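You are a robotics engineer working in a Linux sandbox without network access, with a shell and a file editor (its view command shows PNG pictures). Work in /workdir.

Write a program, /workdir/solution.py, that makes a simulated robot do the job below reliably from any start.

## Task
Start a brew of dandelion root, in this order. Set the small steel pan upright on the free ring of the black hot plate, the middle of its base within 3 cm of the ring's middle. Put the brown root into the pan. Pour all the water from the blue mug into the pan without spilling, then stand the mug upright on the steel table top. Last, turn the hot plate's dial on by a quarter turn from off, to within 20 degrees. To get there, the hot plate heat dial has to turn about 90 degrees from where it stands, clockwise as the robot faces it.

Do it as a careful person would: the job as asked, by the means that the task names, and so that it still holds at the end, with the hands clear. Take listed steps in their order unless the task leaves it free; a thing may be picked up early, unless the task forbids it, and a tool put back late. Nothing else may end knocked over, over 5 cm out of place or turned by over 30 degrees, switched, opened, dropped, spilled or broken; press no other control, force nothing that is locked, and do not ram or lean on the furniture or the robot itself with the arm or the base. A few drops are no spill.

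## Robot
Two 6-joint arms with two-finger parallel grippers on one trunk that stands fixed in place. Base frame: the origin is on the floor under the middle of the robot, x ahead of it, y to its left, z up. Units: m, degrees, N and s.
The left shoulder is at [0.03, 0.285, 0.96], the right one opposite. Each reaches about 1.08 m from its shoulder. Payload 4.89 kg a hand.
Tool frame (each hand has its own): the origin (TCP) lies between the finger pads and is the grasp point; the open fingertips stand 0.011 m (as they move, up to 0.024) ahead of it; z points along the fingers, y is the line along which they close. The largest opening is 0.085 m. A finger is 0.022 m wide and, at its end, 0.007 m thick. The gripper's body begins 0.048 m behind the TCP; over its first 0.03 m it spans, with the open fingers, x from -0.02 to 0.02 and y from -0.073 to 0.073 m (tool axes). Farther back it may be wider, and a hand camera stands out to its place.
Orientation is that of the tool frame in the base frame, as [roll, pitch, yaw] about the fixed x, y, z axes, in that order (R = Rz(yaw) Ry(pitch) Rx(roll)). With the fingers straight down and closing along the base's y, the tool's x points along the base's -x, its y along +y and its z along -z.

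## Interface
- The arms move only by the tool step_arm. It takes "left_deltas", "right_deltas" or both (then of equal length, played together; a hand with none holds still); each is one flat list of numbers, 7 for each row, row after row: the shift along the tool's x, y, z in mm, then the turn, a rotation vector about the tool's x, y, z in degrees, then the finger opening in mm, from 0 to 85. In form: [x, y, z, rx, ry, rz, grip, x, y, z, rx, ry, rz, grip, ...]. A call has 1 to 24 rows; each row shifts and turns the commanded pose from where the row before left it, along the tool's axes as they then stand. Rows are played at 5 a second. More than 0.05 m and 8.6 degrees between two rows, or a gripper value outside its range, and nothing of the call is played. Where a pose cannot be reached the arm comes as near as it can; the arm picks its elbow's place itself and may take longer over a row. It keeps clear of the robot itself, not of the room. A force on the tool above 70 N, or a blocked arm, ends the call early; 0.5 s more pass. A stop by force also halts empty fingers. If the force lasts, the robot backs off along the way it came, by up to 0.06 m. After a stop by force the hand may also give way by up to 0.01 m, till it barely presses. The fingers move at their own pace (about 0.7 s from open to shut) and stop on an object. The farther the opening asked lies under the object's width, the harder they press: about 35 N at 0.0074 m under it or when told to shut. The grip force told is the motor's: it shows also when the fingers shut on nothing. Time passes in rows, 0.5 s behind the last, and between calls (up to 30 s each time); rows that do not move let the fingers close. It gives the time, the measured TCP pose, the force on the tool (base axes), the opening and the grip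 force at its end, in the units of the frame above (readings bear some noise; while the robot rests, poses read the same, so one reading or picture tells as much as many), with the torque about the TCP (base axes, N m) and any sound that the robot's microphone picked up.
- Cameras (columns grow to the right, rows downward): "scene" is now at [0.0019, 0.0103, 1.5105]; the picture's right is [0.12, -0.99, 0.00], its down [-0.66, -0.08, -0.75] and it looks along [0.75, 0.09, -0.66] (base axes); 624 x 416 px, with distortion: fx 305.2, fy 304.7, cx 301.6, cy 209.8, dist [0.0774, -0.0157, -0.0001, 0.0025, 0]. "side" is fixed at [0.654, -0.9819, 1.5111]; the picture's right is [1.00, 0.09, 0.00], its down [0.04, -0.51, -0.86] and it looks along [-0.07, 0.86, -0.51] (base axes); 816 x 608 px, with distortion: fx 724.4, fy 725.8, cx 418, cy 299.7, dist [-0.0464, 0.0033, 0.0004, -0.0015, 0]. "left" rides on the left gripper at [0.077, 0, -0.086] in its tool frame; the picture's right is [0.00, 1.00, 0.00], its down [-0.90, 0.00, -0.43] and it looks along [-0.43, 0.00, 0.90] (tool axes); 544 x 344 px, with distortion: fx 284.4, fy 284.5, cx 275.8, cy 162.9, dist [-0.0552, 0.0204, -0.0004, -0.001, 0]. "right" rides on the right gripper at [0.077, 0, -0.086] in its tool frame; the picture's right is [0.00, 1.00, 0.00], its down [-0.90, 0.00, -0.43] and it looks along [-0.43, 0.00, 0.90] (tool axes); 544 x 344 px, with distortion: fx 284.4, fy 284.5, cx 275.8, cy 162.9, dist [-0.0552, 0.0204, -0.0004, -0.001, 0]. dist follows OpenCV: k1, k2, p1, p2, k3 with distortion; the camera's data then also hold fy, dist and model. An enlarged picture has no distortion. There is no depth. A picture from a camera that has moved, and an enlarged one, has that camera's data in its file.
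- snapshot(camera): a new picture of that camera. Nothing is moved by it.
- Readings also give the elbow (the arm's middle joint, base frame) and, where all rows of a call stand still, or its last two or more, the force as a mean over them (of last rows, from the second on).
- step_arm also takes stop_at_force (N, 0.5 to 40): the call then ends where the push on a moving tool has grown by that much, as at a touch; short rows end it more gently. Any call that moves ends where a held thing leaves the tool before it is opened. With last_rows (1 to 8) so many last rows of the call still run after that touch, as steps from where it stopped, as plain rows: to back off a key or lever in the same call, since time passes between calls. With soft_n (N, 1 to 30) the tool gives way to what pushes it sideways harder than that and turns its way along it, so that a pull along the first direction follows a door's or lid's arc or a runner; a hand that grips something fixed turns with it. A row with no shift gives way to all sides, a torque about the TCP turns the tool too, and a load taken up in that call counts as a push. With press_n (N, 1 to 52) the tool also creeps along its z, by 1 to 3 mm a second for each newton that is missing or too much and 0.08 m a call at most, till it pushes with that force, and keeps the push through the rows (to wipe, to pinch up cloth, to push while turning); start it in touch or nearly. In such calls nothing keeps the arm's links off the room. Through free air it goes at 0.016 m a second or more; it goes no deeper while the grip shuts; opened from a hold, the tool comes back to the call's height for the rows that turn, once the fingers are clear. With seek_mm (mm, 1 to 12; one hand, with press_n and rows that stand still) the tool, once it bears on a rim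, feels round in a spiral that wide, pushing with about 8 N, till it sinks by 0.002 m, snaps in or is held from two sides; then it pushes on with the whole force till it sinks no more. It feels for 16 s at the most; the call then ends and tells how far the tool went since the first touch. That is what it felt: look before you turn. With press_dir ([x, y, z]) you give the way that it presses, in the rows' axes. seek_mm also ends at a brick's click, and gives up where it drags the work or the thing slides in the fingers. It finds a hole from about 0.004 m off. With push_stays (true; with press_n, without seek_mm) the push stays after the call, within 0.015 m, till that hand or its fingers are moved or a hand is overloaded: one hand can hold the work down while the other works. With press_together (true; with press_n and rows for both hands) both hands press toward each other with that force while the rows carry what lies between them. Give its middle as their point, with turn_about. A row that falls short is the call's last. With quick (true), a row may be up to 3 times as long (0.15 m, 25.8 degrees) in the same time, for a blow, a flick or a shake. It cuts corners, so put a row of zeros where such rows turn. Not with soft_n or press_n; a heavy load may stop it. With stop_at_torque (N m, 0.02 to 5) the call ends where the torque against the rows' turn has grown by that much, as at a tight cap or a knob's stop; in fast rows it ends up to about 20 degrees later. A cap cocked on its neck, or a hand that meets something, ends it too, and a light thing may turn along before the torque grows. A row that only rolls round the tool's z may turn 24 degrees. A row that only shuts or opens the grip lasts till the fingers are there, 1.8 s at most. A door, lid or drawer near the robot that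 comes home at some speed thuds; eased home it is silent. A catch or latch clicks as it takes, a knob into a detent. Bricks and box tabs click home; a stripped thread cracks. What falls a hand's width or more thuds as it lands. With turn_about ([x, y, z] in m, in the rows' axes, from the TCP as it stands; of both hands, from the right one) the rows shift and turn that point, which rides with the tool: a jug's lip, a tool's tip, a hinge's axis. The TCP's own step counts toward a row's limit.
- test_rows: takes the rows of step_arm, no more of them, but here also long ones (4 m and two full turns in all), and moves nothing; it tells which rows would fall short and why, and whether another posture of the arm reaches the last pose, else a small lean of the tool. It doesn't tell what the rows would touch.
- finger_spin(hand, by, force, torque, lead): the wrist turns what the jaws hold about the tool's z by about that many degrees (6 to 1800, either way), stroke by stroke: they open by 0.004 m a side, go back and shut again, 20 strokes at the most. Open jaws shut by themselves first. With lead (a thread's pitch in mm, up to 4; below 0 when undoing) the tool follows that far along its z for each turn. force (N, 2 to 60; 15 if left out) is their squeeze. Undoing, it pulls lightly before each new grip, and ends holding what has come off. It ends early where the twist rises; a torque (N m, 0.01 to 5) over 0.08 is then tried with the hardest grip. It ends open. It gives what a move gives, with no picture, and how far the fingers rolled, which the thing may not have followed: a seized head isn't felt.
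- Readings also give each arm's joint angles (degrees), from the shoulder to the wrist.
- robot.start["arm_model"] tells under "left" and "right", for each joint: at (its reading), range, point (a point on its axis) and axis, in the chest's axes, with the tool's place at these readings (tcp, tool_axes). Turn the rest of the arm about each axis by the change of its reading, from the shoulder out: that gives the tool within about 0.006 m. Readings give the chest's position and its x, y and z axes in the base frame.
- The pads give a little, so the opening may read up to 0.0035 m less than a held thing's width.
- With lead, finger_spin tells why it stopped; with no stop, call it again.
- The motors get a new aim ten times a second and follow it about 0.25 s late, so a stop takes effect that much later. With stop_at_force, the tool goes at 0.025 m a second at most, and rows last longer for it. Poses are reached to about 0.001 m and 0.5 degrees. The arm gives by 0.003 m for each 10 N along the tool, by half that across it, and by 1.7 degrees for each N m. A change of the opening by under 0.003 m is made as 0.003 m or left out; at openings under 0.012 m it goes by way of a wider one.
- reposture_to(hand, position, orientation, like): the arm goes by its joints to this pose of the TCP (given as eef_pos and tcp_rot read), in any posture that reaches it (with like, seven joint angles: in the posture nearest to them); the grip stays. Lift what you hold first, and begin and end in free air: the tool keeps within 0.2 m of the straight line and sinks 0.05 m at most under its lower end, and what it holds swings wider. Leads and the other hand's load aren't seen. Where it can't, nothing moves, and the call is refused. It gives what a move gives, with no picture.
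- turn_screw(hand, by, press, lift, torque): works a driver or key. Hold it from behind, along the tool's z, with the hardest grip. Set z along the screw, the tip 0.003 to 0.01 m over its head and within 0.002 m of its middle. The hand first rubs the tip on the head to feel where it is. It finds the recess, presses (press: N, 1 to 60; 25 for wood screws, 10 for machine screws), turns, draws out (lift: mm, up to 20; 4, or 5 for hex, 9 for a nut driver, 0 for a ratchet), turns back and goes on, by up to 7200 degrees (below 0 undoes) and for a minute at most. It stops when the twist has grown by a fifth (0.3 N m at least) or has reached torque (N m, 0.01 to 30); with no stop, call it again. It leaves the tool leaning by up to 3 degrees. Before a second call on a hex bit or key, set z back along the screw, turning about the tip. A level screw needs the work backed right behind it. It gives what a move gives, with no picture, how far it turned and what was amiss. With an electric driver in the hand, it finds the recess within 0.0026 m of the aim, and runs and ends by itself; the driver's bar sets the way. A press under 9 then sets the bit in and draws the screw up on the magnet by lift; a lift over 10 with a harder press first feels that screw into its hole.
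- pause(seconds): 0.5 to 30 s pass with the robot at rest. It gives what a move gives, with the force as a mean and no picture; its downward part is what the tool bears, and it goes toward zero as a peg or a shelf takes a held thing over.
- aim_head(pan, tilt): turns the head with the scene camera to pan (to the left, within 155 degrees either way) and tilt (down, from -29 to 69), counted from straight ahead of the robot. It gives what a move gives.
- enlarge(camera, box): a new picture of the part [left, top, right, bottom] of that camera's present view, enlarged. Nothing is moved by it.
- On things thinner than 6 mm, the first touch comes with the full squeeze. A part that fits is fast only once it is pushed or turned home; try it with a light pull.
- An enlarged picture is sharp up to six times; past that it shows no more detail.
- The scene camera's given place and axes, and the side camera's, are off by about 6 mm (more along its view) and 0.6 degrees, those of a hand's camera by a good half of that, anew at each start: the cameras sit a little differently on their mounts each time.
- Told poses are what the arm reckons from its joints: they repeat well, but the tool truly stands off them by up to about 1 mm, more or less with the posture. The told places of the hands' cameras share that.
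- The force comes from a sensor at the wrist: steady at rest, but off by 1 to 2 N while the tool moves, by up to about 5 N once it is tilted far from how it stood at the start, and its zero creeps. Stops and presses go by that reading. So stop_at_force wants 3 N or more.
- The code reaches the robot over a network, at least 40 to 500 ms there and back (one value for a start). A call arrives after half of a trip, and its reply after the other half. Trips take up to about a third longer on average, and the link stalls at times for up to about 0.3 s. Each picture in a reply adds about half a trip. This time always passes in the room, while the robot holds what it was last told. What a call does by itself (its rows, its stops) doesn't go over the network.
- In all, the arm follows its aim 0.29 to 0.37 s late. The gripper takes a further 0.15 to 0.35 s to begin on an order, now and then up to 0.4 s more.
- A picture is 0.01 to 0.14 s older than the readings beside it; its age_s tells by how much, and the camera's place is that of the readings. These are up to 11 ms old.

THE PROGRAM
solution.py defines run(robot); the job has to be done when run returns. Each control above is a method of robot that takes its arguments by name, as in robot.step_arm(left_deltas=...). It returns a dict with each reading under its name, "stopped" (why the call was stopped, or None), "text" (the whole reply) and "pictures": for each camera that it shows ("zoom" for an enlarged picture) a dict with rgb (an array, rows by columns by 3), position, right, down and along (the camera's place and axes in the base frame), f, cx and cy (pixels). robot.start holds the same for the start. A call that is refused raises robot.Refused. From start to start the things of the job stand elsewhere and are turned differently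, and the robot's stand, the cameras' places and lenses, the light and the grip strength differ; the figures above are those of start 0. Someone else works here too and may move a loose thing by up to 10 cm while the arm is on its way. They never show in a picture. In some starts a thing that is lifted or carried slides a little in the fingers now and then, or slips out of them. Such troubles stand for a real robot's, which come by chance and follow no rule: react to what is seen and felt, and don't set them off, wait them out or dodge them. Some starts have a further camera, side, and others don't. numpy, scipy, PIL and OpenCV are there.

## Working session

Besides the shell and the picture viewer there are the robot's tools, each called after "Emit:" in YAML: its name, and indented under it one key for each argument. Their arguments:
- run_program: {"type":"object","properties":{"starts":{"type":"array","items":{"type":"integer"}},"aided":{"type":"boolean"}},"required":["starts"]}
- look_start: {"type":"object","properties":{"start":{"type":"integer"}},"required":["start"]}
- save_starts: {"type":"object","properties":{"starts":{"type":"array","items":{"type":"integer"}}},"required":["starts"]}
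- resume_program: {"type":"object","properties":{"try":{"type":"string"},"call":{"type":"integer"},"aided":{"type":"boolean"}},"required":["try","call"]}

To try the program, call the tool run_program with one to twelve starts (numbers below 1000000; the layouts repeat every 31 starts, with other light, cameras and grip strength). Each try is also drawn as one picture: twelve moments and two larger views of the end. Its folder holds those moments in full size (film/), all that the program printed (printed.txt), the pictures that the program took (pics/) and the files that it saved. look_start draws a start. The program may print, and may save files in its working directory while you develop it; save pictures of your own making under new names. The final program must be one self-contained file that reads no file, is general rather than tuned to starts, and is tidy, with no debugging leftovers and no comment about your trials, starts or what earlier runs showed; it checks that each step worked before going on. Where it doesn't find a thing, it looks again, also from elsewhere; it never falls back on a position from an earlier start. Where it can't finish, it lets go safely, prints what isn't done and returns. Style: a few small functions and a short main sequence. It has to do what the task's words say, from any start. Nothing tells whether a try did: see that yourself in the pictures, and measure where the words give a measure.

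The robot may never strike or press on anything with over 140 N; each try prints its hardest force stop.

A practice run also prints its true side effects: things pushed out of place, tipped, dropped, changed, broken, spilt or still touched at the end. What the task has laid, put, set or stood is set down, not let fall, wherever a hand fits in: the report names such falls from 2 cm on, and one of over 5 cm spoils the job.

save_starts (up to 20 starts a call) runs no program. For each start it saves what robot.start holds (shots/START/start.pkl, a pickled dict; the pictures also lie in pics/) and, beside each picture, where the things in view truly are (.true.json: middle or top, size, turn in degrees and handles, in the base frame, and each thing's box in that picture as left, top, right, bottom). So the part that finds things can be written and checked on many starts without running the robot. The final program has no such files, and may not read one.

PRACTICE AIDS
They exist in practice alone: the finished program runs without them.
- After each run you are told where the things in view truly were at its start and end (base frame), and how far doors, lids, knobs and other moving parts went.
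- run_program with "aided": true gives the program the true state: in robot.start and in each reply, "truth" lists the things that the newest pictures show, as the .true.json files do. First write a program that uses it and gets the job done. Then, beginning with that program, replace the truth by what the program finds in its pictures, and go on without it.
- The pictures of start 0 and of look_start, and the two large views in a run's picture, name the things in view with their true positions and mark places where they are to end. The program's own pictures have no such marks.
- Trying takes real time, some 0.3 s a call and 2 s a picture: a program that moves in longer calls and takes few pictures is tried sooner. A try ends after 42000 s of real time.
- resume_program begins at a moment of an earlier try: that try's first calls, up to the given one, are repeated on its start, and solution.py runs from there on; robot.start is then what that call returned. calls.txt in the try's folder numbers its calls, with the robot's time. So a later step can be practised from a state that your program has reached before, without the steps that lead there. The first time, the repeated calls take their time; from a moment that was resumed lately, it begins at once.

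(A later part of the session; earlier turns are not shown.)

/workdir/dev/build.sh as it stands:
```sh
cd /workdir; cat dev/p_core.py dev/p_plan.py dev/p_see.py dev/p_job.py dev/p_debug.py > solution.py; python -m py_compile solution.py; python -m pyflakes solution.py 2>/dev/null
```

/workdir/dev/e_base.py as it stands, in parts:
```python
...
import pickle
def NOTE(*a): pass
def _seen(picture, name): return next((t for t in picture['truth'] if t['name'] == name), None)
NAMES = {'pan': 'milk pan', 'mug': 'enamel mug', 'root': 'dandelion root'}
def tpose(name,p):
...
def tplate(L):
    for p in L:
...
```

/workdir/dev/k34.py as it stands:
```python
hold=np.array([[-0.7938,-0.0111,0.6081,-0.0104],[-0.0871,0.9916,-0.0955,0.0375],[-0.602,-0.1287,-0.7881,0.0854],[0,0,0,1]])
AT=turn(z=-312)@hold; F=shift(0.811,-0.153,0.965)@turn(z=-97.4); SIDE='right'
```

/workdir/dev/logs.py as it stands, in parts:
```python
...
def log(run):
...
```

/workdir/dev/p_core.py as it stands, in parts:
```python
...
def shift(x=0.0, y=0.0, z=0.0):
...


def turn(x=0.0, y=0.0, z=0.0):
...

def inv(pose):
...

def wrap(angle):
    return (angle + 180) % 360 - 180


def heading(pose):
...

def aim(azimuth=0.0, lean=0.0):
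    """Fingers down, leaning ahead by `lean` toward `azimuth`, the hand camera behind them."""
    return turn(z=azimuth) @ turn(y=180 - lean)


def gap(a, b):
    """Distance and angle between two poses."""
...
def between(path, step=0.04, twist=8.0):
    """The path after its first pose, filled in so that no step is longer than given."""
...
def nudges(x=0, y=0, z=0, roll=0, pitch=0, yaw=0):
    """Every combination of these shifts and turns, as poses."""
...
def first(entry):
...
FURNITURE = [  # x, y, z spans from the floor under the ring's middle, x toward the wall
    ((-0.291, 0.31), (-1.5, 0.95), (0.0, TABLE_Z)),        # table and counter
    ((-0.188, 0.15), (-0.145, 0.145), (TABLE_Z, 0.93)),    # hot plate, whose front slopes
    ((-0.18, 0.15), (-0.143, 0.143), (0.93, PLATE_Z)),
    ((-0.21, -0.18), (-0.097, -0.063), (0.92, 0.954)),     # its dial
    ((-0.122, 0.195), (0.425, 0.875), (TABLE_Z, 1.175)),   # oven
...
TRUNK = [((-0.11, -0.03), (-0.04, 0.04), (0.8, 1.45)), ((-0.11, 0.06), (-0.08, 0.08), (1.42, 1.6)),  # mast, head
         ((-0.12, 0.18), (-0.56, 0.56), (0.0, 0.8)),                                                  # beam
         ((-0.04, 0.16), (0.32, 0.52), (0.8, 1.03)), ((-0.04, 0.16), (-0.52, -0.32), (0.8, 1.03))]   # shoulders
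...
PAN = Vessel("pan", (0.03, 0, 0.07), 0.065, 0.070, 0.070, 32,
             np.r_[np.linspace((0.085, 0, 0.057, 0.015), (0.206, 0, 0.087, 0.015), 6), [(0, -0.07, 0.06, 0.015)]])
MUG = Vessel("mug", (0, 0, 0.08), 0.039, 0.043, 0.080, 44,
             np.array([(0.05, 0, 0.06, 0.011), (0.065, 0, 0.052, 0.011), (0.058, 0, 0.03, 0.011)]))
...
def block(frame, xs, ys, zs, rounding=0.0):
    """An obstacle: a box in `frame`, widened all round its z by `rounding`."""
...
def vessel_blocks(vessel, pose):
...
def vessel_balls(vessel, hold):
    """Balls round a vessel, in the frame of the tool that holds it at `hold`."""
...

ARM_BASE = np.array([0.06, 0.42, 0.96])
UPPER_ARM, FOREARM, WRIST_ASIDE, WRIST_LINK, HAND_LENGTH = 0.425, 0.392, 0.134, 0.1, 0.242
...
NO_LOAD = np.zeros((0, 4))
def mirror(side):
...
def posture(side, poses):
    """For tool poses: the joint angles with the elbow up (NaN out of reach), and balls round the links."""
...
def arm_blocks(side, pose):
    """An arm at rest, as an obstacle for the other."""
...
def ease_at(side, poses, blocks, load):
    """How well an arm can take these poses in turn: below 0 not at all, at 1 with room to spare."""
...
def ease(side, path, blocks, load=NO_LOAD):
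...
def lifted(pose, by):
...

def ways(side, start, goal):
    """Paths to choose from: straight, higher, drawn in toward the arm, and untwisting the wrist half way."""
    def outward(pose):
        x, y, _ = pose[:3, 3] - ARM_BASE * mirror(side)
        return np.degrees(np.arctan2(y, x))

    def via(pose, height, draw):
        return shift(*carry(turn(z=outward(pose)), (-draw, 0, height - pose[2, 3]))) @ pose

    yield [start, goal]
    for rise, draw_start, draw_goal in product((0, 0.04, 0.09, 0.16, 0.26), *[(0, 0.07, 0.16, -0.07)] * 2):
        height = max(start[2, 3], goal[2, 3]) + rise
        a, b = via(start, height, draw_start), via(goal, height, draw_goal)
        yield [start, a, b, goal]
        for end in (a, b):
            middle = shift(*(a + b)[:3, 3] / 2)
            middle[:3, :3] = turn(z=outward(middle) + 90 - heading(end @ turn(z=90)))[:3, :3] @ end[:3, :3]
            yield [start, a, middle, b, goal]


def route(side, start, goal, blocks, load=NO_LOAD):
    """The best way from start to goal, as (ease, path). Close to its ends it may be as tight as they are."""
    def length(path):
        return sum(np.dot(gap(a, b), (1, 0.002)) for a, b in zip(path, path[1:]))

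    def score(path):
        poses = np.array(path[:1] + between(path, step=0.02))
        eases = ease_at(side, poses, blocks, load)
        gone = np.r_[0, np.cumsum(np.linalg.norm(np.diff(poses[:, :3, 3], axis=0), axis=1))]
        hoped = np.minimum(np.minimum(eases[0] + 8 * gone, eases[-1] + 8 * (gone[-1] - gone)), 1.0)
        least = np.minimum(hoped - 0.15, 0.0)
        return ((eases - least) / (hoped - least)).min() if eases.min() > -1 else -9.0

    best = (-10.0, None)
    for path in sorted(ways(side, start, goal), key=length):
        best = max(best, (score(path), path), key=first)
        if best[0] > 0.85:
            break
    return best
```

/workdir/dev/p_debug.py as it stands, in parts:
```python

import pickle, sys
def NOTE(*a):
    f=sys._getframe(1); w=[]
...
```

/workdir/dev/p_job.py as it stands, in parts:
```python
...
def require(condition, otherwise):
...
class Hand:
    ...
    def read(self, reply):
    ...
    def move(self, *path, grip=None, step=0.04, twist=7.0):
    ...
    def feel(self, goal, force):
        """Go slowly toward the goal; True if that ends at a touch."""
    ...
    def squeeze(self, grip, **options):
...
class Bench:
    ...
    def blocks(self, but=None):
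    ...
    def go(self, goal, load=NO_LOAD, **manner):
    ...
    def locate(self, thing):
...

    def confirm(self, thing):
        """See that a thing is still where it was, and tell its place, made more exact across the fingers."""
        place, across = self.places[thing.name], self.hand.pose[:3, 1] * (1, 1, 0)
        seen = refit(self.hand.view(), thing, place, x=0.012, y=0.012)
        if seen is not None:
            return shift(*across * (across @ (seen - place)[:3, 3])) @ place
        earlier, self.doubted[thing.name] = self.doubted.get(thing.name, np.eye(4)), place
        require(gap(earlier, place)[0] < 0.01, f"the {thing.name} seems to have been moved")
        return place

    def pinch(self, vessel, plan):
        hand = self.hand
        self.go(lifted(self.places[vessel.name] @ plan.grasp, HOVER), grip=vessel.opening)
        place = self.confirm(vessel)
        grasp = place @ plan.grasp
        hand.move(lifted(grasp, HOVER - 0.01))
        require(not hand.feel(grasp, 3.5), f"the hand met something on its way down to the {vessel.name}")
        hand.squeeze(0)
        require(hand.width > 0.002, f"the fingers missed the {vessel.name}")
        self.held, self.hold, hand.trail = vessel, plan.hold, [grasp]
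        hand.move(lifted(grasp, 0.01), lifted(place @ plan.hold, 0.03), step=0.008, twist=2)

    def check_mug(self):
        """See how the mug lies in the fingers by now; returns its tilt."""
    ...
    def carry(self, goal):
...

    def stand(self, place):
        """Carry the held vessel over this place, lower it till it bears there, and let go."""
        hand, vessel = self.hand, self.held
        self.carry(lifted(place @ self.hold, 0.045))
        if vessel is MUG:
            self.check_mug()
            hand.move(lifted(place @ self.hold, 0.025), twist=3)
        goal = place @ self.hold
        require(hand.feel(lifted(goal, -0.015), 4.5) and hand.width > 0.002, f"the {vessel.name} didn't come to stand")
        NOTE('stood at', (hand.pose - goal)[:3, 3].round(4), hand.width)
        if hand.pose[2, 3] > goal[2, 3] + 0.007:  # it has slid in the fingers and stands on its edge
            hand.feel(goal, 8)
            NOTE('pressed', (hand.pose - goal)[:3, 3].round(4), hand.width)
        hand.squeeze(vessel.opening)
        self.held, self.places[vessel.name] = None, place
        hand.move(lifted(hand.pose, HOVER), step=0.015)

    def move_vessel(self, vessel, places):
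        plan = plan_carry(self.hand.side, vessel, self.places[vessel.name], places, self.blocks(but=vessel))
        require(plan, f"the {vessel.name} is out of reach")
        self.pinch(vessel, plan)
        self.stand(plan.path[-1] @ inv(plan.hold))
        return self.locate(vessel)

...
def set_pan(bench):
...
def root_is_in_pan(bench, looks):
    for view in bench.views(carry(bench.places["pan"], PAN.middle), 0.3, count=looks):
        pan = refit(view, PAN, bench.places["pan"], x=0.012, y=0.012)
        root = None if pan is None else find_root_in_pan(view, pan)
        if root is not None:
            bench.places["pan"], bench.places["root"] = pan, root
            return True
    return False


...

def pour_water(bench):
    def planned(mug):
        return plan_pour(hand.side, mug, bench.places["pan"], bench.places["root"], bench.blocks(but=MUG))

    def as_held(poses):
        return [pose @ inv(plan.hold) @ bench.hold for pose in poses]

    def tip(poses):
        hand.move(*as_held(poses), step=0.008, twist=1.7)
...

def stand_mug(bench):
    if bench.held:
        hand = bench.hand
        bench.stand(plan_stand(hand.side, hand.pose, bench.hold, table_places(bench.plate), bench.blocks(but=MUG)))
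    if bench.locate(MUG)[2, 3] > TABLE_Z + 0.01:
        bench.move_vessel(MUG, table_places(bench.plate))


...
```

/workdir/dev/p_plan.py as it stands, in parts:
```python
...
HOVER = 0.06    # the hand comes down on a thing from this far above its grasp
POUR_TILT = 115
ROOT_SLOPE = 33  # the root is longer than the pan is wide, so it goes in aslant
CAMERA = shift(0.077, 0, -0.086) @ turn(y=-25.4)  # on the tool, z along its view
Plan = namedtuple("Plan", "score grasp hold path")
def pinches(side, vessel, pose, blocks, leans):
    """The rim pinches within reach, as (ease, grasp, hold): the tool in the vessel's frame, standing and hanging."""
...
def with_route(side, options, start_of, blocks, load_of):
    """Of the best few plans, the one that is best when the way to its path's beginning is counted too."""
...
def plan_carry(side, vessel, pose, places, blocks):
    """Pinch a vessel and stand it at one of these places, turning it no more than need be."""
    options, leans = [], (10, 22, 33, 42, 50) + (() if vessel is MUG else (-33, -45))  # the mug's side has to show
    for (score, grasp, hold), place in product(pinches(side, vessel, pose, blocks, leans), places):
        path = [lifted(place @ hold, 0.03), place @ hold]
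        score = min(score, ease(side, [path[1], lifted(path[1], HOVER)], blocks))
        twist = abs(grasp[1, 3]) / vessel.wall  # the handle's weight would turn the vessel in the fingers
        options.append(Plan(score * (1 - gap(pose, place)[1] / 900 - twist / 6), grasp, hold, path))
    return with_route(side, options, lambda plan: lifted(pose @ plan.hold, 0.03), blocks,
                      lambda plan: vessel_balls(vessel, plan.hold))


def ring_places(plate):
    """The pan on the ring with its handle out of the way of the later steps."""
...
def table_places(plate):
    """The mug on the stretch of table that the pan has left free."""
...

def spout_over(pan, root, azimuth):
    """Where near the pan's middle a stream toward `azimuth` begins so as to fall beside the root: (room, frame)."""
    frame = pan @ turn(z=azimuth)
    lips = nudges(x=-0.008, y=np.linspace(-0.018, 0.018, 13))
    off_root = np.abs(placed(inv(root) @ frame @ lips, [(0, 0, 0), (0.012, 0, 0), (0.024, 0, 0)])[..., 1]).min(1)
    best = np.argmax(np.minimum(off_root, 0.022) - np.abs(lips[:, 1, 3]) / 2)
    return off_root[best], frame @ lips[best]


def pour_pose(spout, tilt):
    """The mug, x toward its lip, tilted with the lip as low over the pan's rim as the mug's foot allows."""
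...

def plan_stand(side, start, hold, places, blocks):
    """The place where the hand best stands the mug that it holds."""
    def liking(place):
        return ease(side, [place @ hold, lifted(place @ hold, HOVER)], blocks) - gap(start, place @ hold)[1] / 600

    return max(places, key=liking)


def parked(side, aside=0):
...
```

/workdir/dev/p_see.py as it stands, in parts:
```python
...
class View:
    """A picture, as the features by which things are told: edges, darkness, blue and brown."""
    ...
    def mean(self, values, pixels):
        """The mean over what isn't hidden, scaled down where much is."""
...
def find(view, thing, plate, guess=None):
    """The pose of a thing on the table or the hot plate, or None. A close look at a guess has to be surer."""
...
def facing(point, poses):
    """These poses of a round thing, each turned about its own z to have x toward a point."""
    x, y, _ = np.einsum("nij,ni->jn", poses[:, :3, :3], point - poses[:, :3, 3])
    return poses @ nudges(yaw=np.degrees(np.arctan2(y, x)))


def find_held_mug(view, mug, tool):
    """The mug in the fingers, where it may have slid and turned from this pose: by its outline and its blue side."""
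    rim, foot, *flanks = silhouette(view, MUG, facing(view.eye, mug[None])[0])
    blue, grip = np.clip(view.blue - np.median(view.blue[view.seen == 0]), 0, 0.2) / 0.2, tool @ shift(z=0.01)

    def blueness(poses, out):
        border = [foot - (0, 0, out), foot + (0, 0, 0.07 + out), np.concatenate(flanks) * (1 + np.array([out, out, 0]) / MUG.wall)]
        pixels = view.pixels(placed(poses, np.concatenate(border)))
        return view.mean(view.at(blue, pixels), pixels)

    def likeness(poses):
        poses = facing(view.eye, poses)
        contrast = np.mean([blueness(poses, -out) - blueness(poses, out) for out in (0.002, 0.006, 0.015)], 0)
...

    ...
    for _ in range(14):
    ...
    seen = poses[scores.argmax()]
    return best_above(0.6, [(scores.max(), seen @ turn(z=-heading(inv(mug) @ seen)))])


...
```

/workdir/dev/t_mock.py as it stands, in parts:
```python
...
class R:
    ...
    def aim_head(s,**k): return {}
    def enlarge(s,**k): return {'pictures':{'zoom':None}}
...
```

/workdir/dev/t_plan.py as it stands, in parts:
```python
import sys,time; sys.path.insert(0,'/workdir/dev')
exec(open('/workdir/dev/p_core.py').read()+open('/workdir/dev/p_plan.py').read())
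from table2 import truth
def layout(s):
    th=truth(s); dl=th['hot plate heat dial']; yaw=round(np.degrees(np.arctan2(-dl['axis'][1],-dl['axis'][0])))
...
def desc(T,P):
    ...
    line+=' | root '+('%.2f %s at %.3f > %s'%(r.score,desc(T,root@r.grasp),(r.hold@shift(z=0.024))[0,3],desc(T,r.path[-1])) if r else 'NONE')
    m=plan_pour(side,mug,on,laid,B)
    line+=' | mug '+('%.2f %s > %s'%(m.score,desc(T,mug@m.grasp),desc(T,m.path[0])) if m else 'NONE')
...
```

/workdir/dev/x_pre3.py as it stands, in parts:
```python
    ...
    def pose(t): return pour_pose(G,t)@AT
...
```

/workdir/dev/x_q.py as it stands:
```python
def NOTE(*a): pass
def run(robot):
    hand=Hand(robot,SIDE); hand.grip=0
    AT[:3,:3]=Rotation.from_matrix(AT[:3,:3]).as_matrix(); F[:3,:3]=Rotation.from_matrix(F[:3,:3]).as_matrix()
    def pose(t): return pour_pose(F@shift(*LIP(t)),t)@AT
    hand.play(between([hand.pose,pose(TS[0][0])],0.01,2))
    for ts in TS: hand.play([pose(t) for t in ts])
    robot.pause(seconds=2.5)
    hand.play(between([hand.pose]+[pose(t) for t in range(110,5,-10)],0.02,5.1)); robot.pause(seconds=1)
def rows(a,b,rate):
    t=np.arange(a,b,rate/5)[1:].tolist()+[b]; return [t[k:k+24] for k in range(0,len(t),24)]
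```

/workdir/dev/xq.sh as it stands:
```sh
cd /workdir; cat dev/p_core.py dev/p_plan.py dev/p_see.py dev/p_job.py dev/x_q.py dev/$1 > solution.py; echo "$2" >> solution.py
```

```bash
sh /workdir/dev/xq.sh k34.py "TS=rows(35,115,16.8); LIP=lambda t:(-0.009,0,0.02)"
```

```text
(no output)
```

Emit:
resume_program:
  try: "054_start34"
  call: 75

```text
start 34: the program ran to its end; ended at 172 s after 5 calls; force stops 0; side effects: spilled 5 ml or g; mug is still touched; something was spilt; picture: runs/061_start34/film.png
truly, at the start (base frame, m): milk pan middle [0.844, 0.097, 0.949], turned 180.0 degrees; hot plate top [0.815, -0.15, 0.965], turned -90.0 degrees; dandelion root middle [0.569, 0.071, 0.908], turned -122.0 degrees; enamel mug middle [0.598, 0.336, 0.94], turned 87.0 degrees; cooking table top top [0.824, 0.2, 0.9], turned -90.0 degrees; hot plate heat dial middle [0.619, -0.23, 0.937], turned to 210.0 degrees (shut 210.0, open 0.0); mini oven temperature dial middle [0.683, 0.318, 1.092], turned to -0.0 degrees (shut 0.0, open 270.0); hot plate middle [0.795, -0.15, 0.932], turned -90.0 degrees; mini oven timer dial middle [0.683, 0.318, 0.994], turned to -0.0 degrees (shut 0.0, open 270.0)
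truly, at the end (base frame, m): milk pan middle [0.813, -0.078, 1.014], turned 91.0 degrees; hot plate top [0.815, -0.15, 0.965], turned -90.0 degrees; dandelion root middle [0.825, -0.154, 1.004], turned -121.0 degrees; pan top [0.81, -0.153, 0.97], turned 91.0 degrees; enamel mug middle [0.833, -0.108, 1.113], turned -36.0 degrees; cooking table top top [0.824, 0.2, 0.9], turned -90.0 degrees; hot plate heat dial middle [0.619, -0.23, 0.937], turned to 210.0 degrees (shut 210.0, open 0.0); hot plate middle [0.795, -0.15, 0.932], turned -90.0 degrees; hot plate plug middle [1.138, -0.07, 1.12], turned -90.0 degrees; hot plate cord middle [1.081, -0.086, 0.952]; mini oven plug middle [1.138, 0.16, 1.12], turned -90.0 degrees; mini oven temperature dial middle [0.683, 0.318, 1.092], turned to -0.0 degrees (shut 0.0, open 270.0); mini oven cord middle [1.098, 0.207, 0.949]
truly, parts that move: hot plate heat dial turns from 210 (shut) to 0 (open) degrees: 210 at the start, 210 to 210 on the way, 210 at the end; mini oven temperature dial turns from 0 (shut) to 270 (open) degrees: -0 at the start, -0 to -0 on the way, -0 at the end; mini oven timer dial turns from 0 (shut) to 270 (open) degrees: -0 at the start, -0 to -0 on the way, -0 at the end
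```

```bash
cd /workdir; grep -h "again" runs/02[0-6]*/debug.txt runs/03[69]*/debug.txt | sort | uniq -c | sort -rn | cut -c1-140; echo; for r in runs/026* runs/036* runs/039*; do grep -H "truth.*\(go<pinch\|go<take_root\|views\|go<twist\|go<add_root\)" $r/debug.txt | grep -v "go<add_root" | cut -c6-130; done; echo; for r in runs/026* runs/036*; do echo -n "$(basename $r | cut -c10-): "; grep "truth dandelion" $r/debug.txt | grep -v "tip<" | sed 's/.*, \([-0-9]*\), \([0-9]*\)) at .*/\2/' | tr '\n' ' '; grep " laid" $r/debug.txt | sed 's/@.*//; s/.*laid//' | tr '\n' ' '; echo; done
```

```text
      8 the mug has slid too far in the fingers. I'll try again.
      5 the pan seems to have been moved. I'll try again.
      4 I can't find the pan. I'll try again.
      3 the fingers missed the root. I'll try again.
      2 there is no free way for the arm. I'll try again.
      1 the pan stands off the ring. I'll try again.
      1 the arm was stopped: stopped in row 2 (right hand): the arm was blocked; the commanded pose is now the measured one. I'll try again.
      1 the arm was stopped: stopped in row 19 (right hand): the held thing left the tool; the commanded pose is now the measured one. I'll 

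026_start34/debug.txt:      truth milk pan (0.83, 0.158, 0.949, 178, 0) at play<move<go<pinch<move_vessel<set_pan
026_start49/debug.txt:      truth milk pan (0.679, 0.161, 0.949, -179, 0) at play<move<go<pinch<move_vessel<set_pan
036_start53/debug.txt:      truth milk pan (0.759, 0.179, 0.949, 180, 0) at play<move<go<pinch<move_vessel<set_pan
036_start54/debug.txt:      truth milk pan (0.91, 0.06, 0.949, 179, 0) at play<move<go<pinch<move_vessel<set_pan
039_start56/debug.txt:      truth milk pan (0.745, 0.118, 0.949, -180, 0) at play<move<go<pinch<move_vessel<set_pan

32: 0 0 34 34 31 31  [ 0.0003 -0.0008  0.0038] 0.0099 16.8  
33: 1 34 34 29  [ 0.0003 -0.0005 -0.0049] 0.0099 11.8  
34: 1 35 35 30  [-0.0001 -0.0001 -0.0024] 0.0095 7.6  
35: 0 0 35 35 31  [-0.0001 -0.0005 -0.0019] 0.009 17.6  
36: 1 33 33 30 76 92  [-0.     -0.0003 -0.0032] 0.0125 23.4  
37: 0 34 35 35 90  [0.     0.0003 0.0009] 0.0073 19.4  
38: 0 32 33 31  [ 0.      0.0005 -0.0041] 0.0101 7.9  
39: 0 1 33 34 29 29 30  [ 0.0003  0.0007 -0.0013] 0.0097 6.4  
41: 0 0 33 33 30 30  [ 0.0002  0.0005 -0.001 ] 0.01 13.8  
42: 0 1 33 33 34 55  [ 0.      0.0008 -0.0005] 0.0072 11.4  
43: 0 1 1 33 31 30 91  [ 0.0003 -0.0002 -0.0042] 0.01 7.4  
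49: 9 0 10 13 39 39 77  [ 0.0006  0.0006 -0.0007] 0.0061 0.0  
43: 4 4 39 38 36 90  [ 0.     -0.0001 -0.    ] 0.0088 4.8  
44: 1 33 33 30 90  [-0.0002  0.0006 -0.0015] 0.0109 22.1  
45: 0 0 35 35 33 30  [-0.0003 -0.0005 -0.0014] 0.0112 22.8  
46: 0 33 34 32 31  [-0.0001  0.      0.0015] 0.0104 16.8  
47: 1 1 34 34 31 32  [ 0.0002 -0.0006 -0.0039] 0.0108 10.3  
48: 1 33 33 31 32  [ 0.0002  0.0007 -0.0024] 0.0112 13.3  
50: 1 1 33 33 31 90  [0.0002 0.0002 0.0007] 0.0104 21.2  
51: 
52: 1 1 34 34 28 31 113  [ 0.0003  0.0002 -0.0087] 0.0117 20.6  
53: 1 1 34 34 29 94 90  [-0.0001  0.0004  0.0026] 0.0105 11.7  
54: 0 34 33 30 30  [0.0008 0.0002 0.0016] 0.0099 16.9  
55: 0 1 33 34 32 31  [ 0.0004 -0.0005 -0.0002] 0.0104 19.3  
```

```bash
cd /workdir/dev; cat > t_route.py <<'EOF'
from e_base import *
from t_plan import desc
for r in sys.argv[1:]:
    L=log(r); T=tplate(L); p=[p for p in L if 'locate' in p['where']][0]; side=p['cam']; o={'left':'right','right':'left'}[side]
    mug=next(tpose('mug',q) for q in L if tpose('mug',q) is not None)
    pan=find(View(p,p['width']),PAN,T,tpose('pan',p))
    B=[block(T,*f) for f in FURNITURE]+[block(np.eye(4),*f) for f in TRUNK]+arm_blocks(o,parked(o))+vessel_blocks(MUG,mug)
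    plan=plan_carry(side,PAN,pan,ring_places(T),B); goal=lifted(pan@plan.grasp,HOVER); B+=vessel_blocks(PAN,pan)
    print(r,plan.score,desc(T,p['T']),'->',desc(T,goal),route(side,p['T'],goal,B)[0])
    print(posture(side,np.array([p['T'],goal]))[0].round(), ease(side,[goal],B), p['T'][:3,3],goal[:3,3])
    res=[]
    for w in ways(side,p['T'],goal):
        P=np.array(w[:1]+between(w,step=0.02)); e=ease_at(side,P,B,NO_LOAD); res.append(e.min())
    print(np.sort(res)[::-1][:8].round(2), (np.array(res)<-8).mean())
EOF
python t_route.py 036_start46 036_start54; grep -B3 -A3 "no free" ../runs/036_start46/debug.txt | cut -c1-100
```

```text
036_start46 0.24604126549595698 az-120 ln-35 tl  0 -> az 170 ln-33 tl  0 -9.0
[[  16.   44.   41.  112.   67.  142.]
 [  26.   57.   36.  120.  109. -149.]] 0.9672814885078381 [0.83336062 0.04846485 1.15259026] [0.88197598 0.04363191 1.01945335]
[-9. -9. -9. -9. -9. -9. -9. -9.] 1.0
036_start54 0.39134530778548954 az-120 ln-35 tl  0 -> az -12 ln 22 tl  0 1.0
[[  8.  44.  40. 108.  63. 134.]
 [ 18.  60.  25. 104. 101.  28.]] 0.5570144978110024 [ 0.8765283  -0.05276274  1.15182438] [ 0.91854995 -0.05001851  1.01747592]
[0.56 0.56 0.56 0.56 0.56 0.56 0.56 0.56] 0.8962655601659751
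  . mug 0.91 0.59 0.25 @ guesses<set_pan
  . pan 1.01 1.05 -0.015 @ locate<_loc<set_pan
  = pan 0.075 0.257 0.900 -178 err 1 -1 2
there is no free way for the arm. I'll try again.
  . pan 1.03 1.26 -0.0118 @ locate<_loc<set_pan
  = pan 0.075 0.255 0.900 180 err 0 1 0
  . fit 0.73 @ confirm<pinch<move_vessel
```

```bash
cd /workdir/dev; cp p_core.py old_core.py; cp p_plan.py old_plan.py; cp p_job.py old_job.py; python - <<'EOF'
def sub(path, old, new):
    s=open(path).read(); assert s.count(old)==1,(path,old,s.count(old)); open(path,'w').write(s.replace(old,new))
def cut(path, a, b, new):
    s=open(path).read(); i=s.index(a); j=s.index(b,i); open(path,'w').write(s[:i]+new+s[j:])

cut('p_core.py','def ways(side','def route(','''def ways(side, start, goal, loaded):
    """Paths to choose from: straight, higher, drawn in toward the arm, and untwisting the wrist half way."""
    def outward(pose):
        return bearing(pose[:3, 3] - ARM_BASE * mirror(side))

    def via(pose, height, draw):
        return shift(*carry(turn(z=outward(pose)), (-draw, 0, height - pose[2, 3]))) @ pose

    if not loaded:
        yield [start, goal]
    for rise, draw_start, draw_goal in product((0, 0.04, 0.09, 0.16, 0.26), *[(0, 0.07, 0.16, -0.07)] * 2):
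        height = max(start[2, 3], goal[2, 3]) + rise
        a, b = via(start, height, draw_start), via(goal, height, draw_goal)
        yield [start, a, b, goal]
        for end in (a, b) if loaded else (a, aim(0, 20)):
            middle = shift(*(a + b)[:3, 3] / 2)
            middle[:3, :3] = turn(z=outward(middle) + 90 - bearing(end[:3, 1]))[:3, :3] @ end[:3, :3]
            yield [start, a, middle, b, goal]


''')
sub('p_core.py','sorted(ways(side, start, goal), key=length)','sorted(ways(side, start, goal, len(load)), key=length)')
cut('p_core.py','def wrap(','def aim(','''def bearing(vector):
    return np.degrees(np.arctan2(vector[1], vector[0]))


''')
sub('p_see.py',"turn(z=-heading(inv(mug) @ seen))","turn(z=-bearing((inv(mug) @ seen)[:3, 0]))")
sub('p_see.py',"""    x, y, _ = np.einsum("nij,ni->jn", poses[:, :3, :3], point - poses[:, :3, 3])
    return poses @ nudges(yaw=np.degrees(np.arctan2(y, x)))""","""    return poses @ nudges(yaw=bearing(np.einsum("nij,ni->jn", poses[:, :3, :3], point - poses[:, :3, 3])))""")

sub('p_plan.py',"POUR_TILT = 115\n","CARRY = 0.08    # a vessel is brought this far above its place, so that it stays clear even if it slides in the fingers\n")
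sub('p_plan.py',"""        path = [lifted(place @ hold, 0.03), place @ hold]
        score = min(score, ease(side, [path[1], lifted(path[1], HOVER)], blocks))""","""        path = [lifted(place @ hold, CARRY), place @ hold]
        score = min(score, ease(side, path, blocks))""")
cut('p_plan.py','def spout_over(','def plan_stand(','''def pour_pose(tilt):
    """The mug in the pan's frame, x toward its lip: tilted with the lip as low over the pan as the mug's foot allows."""
    rise = 0.02 + MUG.height * max(0.0, np.cos(np.radians(tilt)))
    return shift(-0.009, 0, PAN.height + rise) @ turn(y=tilt) @ shift(-MUG.rim, 0, -MUG.height)


STROKE = 24  # the water runs in the last so many poses of a pour: in one brisk go, as a slow stream dribbles
POUR = np.array([lifted(pour_pose(0), 0.03), *map(pour_pose, [0, 15, *np.linspace(30, 115, STROKE + 1)])])


def pours(side, hold, pan, blocks):
    """The paths that tip a mug, held so, over a part of its rim that is far from the fingers, as (score, path)."""
    found = []
    for aside, azimuth in product((25, -25, 40, -40, 55, -55), range(0, 360, 10)):
        path = pan @ turn(z=azimuth) @ POUR @ turn(z=180 + aside - bearing(hold[:3, 3])) @ hold
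        score = ease_at(side, path, blocks, NO_LOAD).min()
        if score > 0:
            found.append((score * (1 - abs(aside) / 200), list(path)))
    return found


def best_pours(found, hold, start, most_turn):
    """Of these, the best few that keep the handle out of the stream and turn the hand little from where it starts."""
    return sorted([(score * (1 - gap(start, path[0])[1] / most_turn), path) for score, path in found
                   if (path[-1] @ inv(hold))[2, 0] > -0.38], key=first, reverse=True)[:6]


def plan_pour(side, mug, pan, blocks):
    """Pinch the mug so that it can be brought over the pan and tipped."""
    around, known, options = blocks + vessel_blocks(PAN, pan), {}, []
    for score, grasp, hold in pinches(side, MUG, mug, around, (28, 38, 48)):
        kind = tuple(hold[2].round(3))  # the same all round the rim
        if kind not in known:
            known[kind] = pours(side, hold, pan, around)
        options += [Plan(min(score, pour_score), grasp, hold, path)
                    for pour_score, path in best_pours(known[kind], hold, mug @ hold, 900)]
    return with_route(side, options, lambda plan: lifted(mug @ plan.hold, 0.03), around,
                      lambda plan: vessel_balls(MUG, plan.hold))


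''')
sub('p_plan.py',"lifted(place @ hold, HOVER)], blocks) - gap","lifted(place @ hold, CARRY)], blocks) - gap")

cut('p_job.py','    def stand(self, place):','    def move_vessel(','''    def stand(self, place):
        """Carry the held vessel over this place, lower it till it bears there, and let go."""
        hand, vessel = self.hand, self.held
        self.carry(lifted(place @ self.hold, CARRY))
        if vessel is MUG:
            self.check_mug()
            hand.move(lifted(place @ self.hold, 0.03), step=0.015, twist=3)
        require(hand.feel(lifted(place @ self.hold, -0.015), 4.5), f"the {vessel.name} didn't come to stand")
        NOTE('stood at', (hand.pose - place @ self.hold)[:3, 3].round(4), hand.width)
        hand.squeeze(vessel.opening)
        self.held, self.places[vessel.name] = None, place
        hand.move(lifted(hand.pose, HOVER), step=0.015)

''')
cut('p_job.py','def pour_water(','def stand_mug(','''def take_mug(bench):
    """Bring the mug upright over the pan; where it stands too awkwardly for pouring, stand it elsewhere first."""
    def planned(mug):
        return plan_pour(bench.hand.side, mug, bench.places["pan"], bench.blocks(but=MUG))

    plan = planned(bench.locate(MUG))
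    if not plan or plan.score < 0.3:
        plan = planned(bench.move_vessel(MUG, table_places(bench.plate)))
    require(plan, "the mug is out of reach")
    NOTE('pour plan', plan.score)
    bench.pinch(MUG, plan)
    bench.glance(PAN)
    bench.carry(plan.path[0])


def pour_water(bench):
    hand = bench.hand
    set_pan(bench)
    take_mug(bench)
    bench.check_mug()
    hold = bench.hold
    found = best_pours(pours(hand.side, hold, bench.places["pan"], bench.blocks(but=MUG)), hold, hand.pose, 200)
    require(found and found[0][0] > 0.1, "the mug has slid too far in the fingers")
    path = found[0][1]
    NOTE('pour', found[0][0], gap(hand.pose, path[0]))
    bench.carry(path[0])
    way_back = list(hand.trail)
    hand.move(*path[1:-STROKE], step=0.015, twist=3)
    hand.move(*path[-STROKE:])
    bench.robot.pause(seconds=2.5)
    tilt = bench.check_mug()
    if tilt < 100:
        hand.move(path[-1] @ inv(hold) @ bench.hold, step=0.008, twist=3)
        bench.robot.pause(seconds=2.5)
        tilt = bench.check_mug()
    hand.move(*[pose @ inv(hold) @ bench.hold for pose in path[-2:0:-2]], lifted(path[0], 0), step=0.02)
    hand.trail = way_back
    require(tilt >= 100, "the mug didn't tip far enough")


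''')
sub('p_job.py',"lifted(path[0], 0), step=0.02)","step=0.02)")
sub('p_job.py',"for pose in path[-2:0:-2]]","for pose in path[-2::-1]]")
sub('p_job.py','''    def pinch(self, vessel, plan):''','''    def glance(self, vessel):
        """See by the head, unless the arm hides it, that a vessel hasn't been moved while the hand looked elsewhere."""
        place = self.places[vessel.name]
        x, y, z = place[:3, 3] - HEAD
        self.robot.aim_head(pan=bearing((x, y)), tilt=bearing((np.hypot(x, y), -z)))
        seen = find(View(self.robot.enlarge(camera="scene", box=[222, 140, 402, 260])["pictures"]["zoom"]), vessel, self.plate)
        NOTE('glance', None if seen is None else gap(seen, place))
        if seen is not None and gap(seen, place)[0] > 0.03:
            self.doubt(vessel)

    def pinch(self, vessel, plan):''')
sub('p_job.py','''        earlier, self.doubted[thing.name] = self.doubted.get(thing.name, np.eye(4)), place
        require(gap(earlier, place)[0] < 0.01, f"the {thing.name} seems to have been moved")
        return place
''','''        self.doubt(thing)
        return place
''')
sub('p_job.py','''    def confirm(self, thing):''','''    def doubt(self, thing):
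        """Have a thing looked for anew, unless that has been done already and it was found at the same place."""
        earlier, self.doubted[thing.name] = self.doubted.get(thing.name, np.eye(4)), self.places[thing.name]
        require(gap(earlier, self.places[thing.name])[0] < 0.01, f"the {thing.name} seems to have been moved")

    def confirm(self, thing):''')
sub('p_core.py',"ARM_BASE = np.array([0.06, 0.42, 0.96])","HEAD, ARM_BASE = np.array([0.0, 0.0, 1.51]), np.array([0.06, 0.42, 0.96])")
sub('p_job.py',"            bench.places[\"pan\"], bench.places[\"root\"] = pan, root\n","            bench.places[\"pan\"] = pan\n")
sub('p_debug.py',"import pickle, sys","import pickle, sys\ndef heading(p): return bearing(p[:3,0])")
sub('e_base.py',"def NOTE(*a): pass","def NOTE(*a): pass\ndef heading(p): return bearing(p[:3,0])")
sub('t_plan.py',"from table2 import truth","from table2 import truth\ndef heading(p): return bearing(p[:3,0])")
s=open('t_plan.py').read().replace('on,laid,B','on,B'); open('t_plan.py','w').write(s)
EOF
grep -n "heading(\|wrap(" p_core.py p_plan.py p_see.py p_job.py; cd ..; (python dev/t_plan.py $(seq 0 2 30) > /tmp/a.txt &  python dev/t_plan.py $(seq 1 2 30) > /tmp/b.txt; wait); sort -n /tmp/a.txt /tmp/b.txt | sed 's/| root \([0-9.]*\)[^|]*/| root \1 /'; cd dev; sed -i 's/ways(side,p\[.T.\],goal)/ways(side,p["T"],goal,0)/' t_route.py; python t_route.py 036_start46
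```

```text
p_see.py:113:def best_heading(score, pose):
p_see.py:136:    found = [refine(whole, best_heading(whole, refine(ring, pose, x=0.006, y=0.006)[1]), x=0.003, y=0.003, yaw=3)
p_see.py:163:        pose = best_heading(handle, pose)
 0 pan 0.67 at 126 ln 33 ->  95 | root 0.90 | mug 0.72 az  -9 ln 48 > az  65 ln 48 tl  6 4s
 1 pan 0.21 at -42 ln 33 ->-120 | root 0.89 | mug 0.65 az 102 ln 48 > az  65 ln 48 tl  7 4s
 2 pan 0.39 at  90 ln 50 ->  95 | root 0.90 | mug 0.63 az  58 ln 48 > az -30 ln 48 tl -6 3s
 3 pan 0.23 at -42 ln 33 ->-120 | root 0.90 | mug 0.21 az  39 ln 48 > az -45 ln 48 tl -6 STAGE 0.89 az   3 ln 22 then 0.70 7s
 4 pan 0.40 at -42 ln 22 ->-120 | root 0.89 | mug 0.63 az  51 ln 48 > az  70 ln 48 tl  6 4s
 5 pan 0.57 at 102 ln 42 ->  95 | root 0.84 | mug 0.72 az -30 ln 48 > az  65 ln 48 tl  6 4s
 6 pan 0.76 at  54 ln 10 ->-120 | root 0.90 | mug 0.72 az -15 ln 48 > az  70 ln 48 tl  6 4s
 7 pan 0.40 at  42 ln 22 ->-120 | root 0.90 | mug 0.65 az  53 ln 48 > az -45 ln 48 tl -7 4s
 8 pan 0.60 at 102 ln 42 ->  95 | root 0.90 | mug 0.50 az  34 ln 48 > az  75 ln 48 tl  6 3s
 9 pan 0.21 at  90 ln 42 ->-120 | root 0.90 | mug 0.65 az 102 ln 48 > az  65 ln 48 tl  7 4s
10 pan 0.37 at  90 ln 50 ->  95 | root 0.90 | mug 0.65 az -59 ln 48 > az  60 ln 48 tl  6 3s
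11 pan 0.67 at 102 ln 33 ->-120 | root 0.90 | mug 0.72 az  59 ln 48 > az  70 ln 48 tl  6 3s
12 pan 0.63 at 114 ln 42 ->  95 | root 0.81 | mug 0.65 az  12 ln 48 > az  70 ln 48 tl  7 3s
13 pan 0.76 at  54 ln 10 ->-120 | root 0.90 | mug 0.72 az  -1 ln 48 > az  70 ln 48 tl  6 3s
14 pan 0.77 at 126 ln 10 ->-120 | root 0.78 | mug 0.77 az  41 ln 38 > az  10 ln 38 tl -6 5s
15 pan 0.25 at  78 ln-33 ->  95 | root 0.90 | mug 0.65 az  54 ln 48 > az  70 ln 48 tl  6 3s
16 pan 0.23 at -42 ln 33 ->-120 | root 0.87 | mug 0.24 az  36 ln 48 > az  65 ln 48 tl  7 STAGE 0.78 az  24 ln 42 then 0.64 5s
17 pan 0.37 at  90 ln 50 ->  95 | root 0.89 | mug 0.64 az  20 ln 48 > az  60 ln 48 tl  7 3s
18 pan 0.67 at 102 ln 33 ->-120 | root 0.90 | mug 0.43 az  41 ln 48 > az  70 ln 48 tl  6 3s
19 pan 0.62 at  90 ln 33 ->-120 | root 0.90 | mug 0.63 az  24 ln 48 > az -45 ln 48 tl -6 3s
20 pan 0.25 at  78 ln-33 ->  95 | root 0.90 | mug 0.47 az   7 ln 38 > az  75 ln 38 tl  6 3s
21 pan 0.64 at 102 ln 42 ->-120 | root 0.85 | mug 0.63 az  23 ln 48 > az -45 ln 48 tl -6 4s
22 pan 0.54 at  90 ln 42 ->  95 | root 0.89 | mug 0.72 az  47 ln 48 > az  75 ln 48 tl  6 3s
23 pan 0.40 at -42 ln 22 ->-120 | root 0.90 | mug 0.67 az -30 ln 48 > az  60 ln 48 tl  6 3s
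24 pan 0.47 at -42 ln 10 ->-120 | root 0.90 | mug 0.65 az -10 ln 48 > az -45 ln 48 tl -6 3s
25 pan 0.78 at 162 ln 22 ->  95 | root 0.90 | mug 0.58 az  87 ln 48 > az -40 ln 48 tl -6 3s
26 pan 0.22 at -42 ln 33 ->-120 | root 0.85 | mug 0.72 az -11 ln 48 > az  70 ln 48 tl  7 3s
27 pan 0.69 at  42 ln 22 ->-120 | root 0.78 | mug 0.65 az  78 ln 48 > az-105 ln 48 tl -7 4s
28 pan 0.18 at -42 ln 33 ->-120 | root 0.90 | mug 0.51 az  31 ln 48 > az -45 ln 48 tl -6 4s
29 pan 0.77 at 126 ln 10 ->-120 | root 0.87 | mug 0.52 az -65 ln 28 > az   0 ln 28 tl  7 7s
30 pan 0.67 at  90 ln 22 ->  95 | root 0.89 | mug 0.63 az   8 ln 48 > az -30 ln 48 tl -7 4s
036_start46 0.24604126549595698 az-120 ln-35 tl  0 -> az 170 ln-33 tl  0 0.9293327730129377
[[  16.   44.   41.  112.   67.  142.]
 [  26.   57.   36.  120.  109. -149.]] 0.9672814885078381 [0.83336062 0.04846485 1.15259026] [0.88197598 0.04363191 1.01945335]
[0.95 0.93 0.93 0.93 0.93 0.93 0.69 0.53] 0.9543568464730291
```

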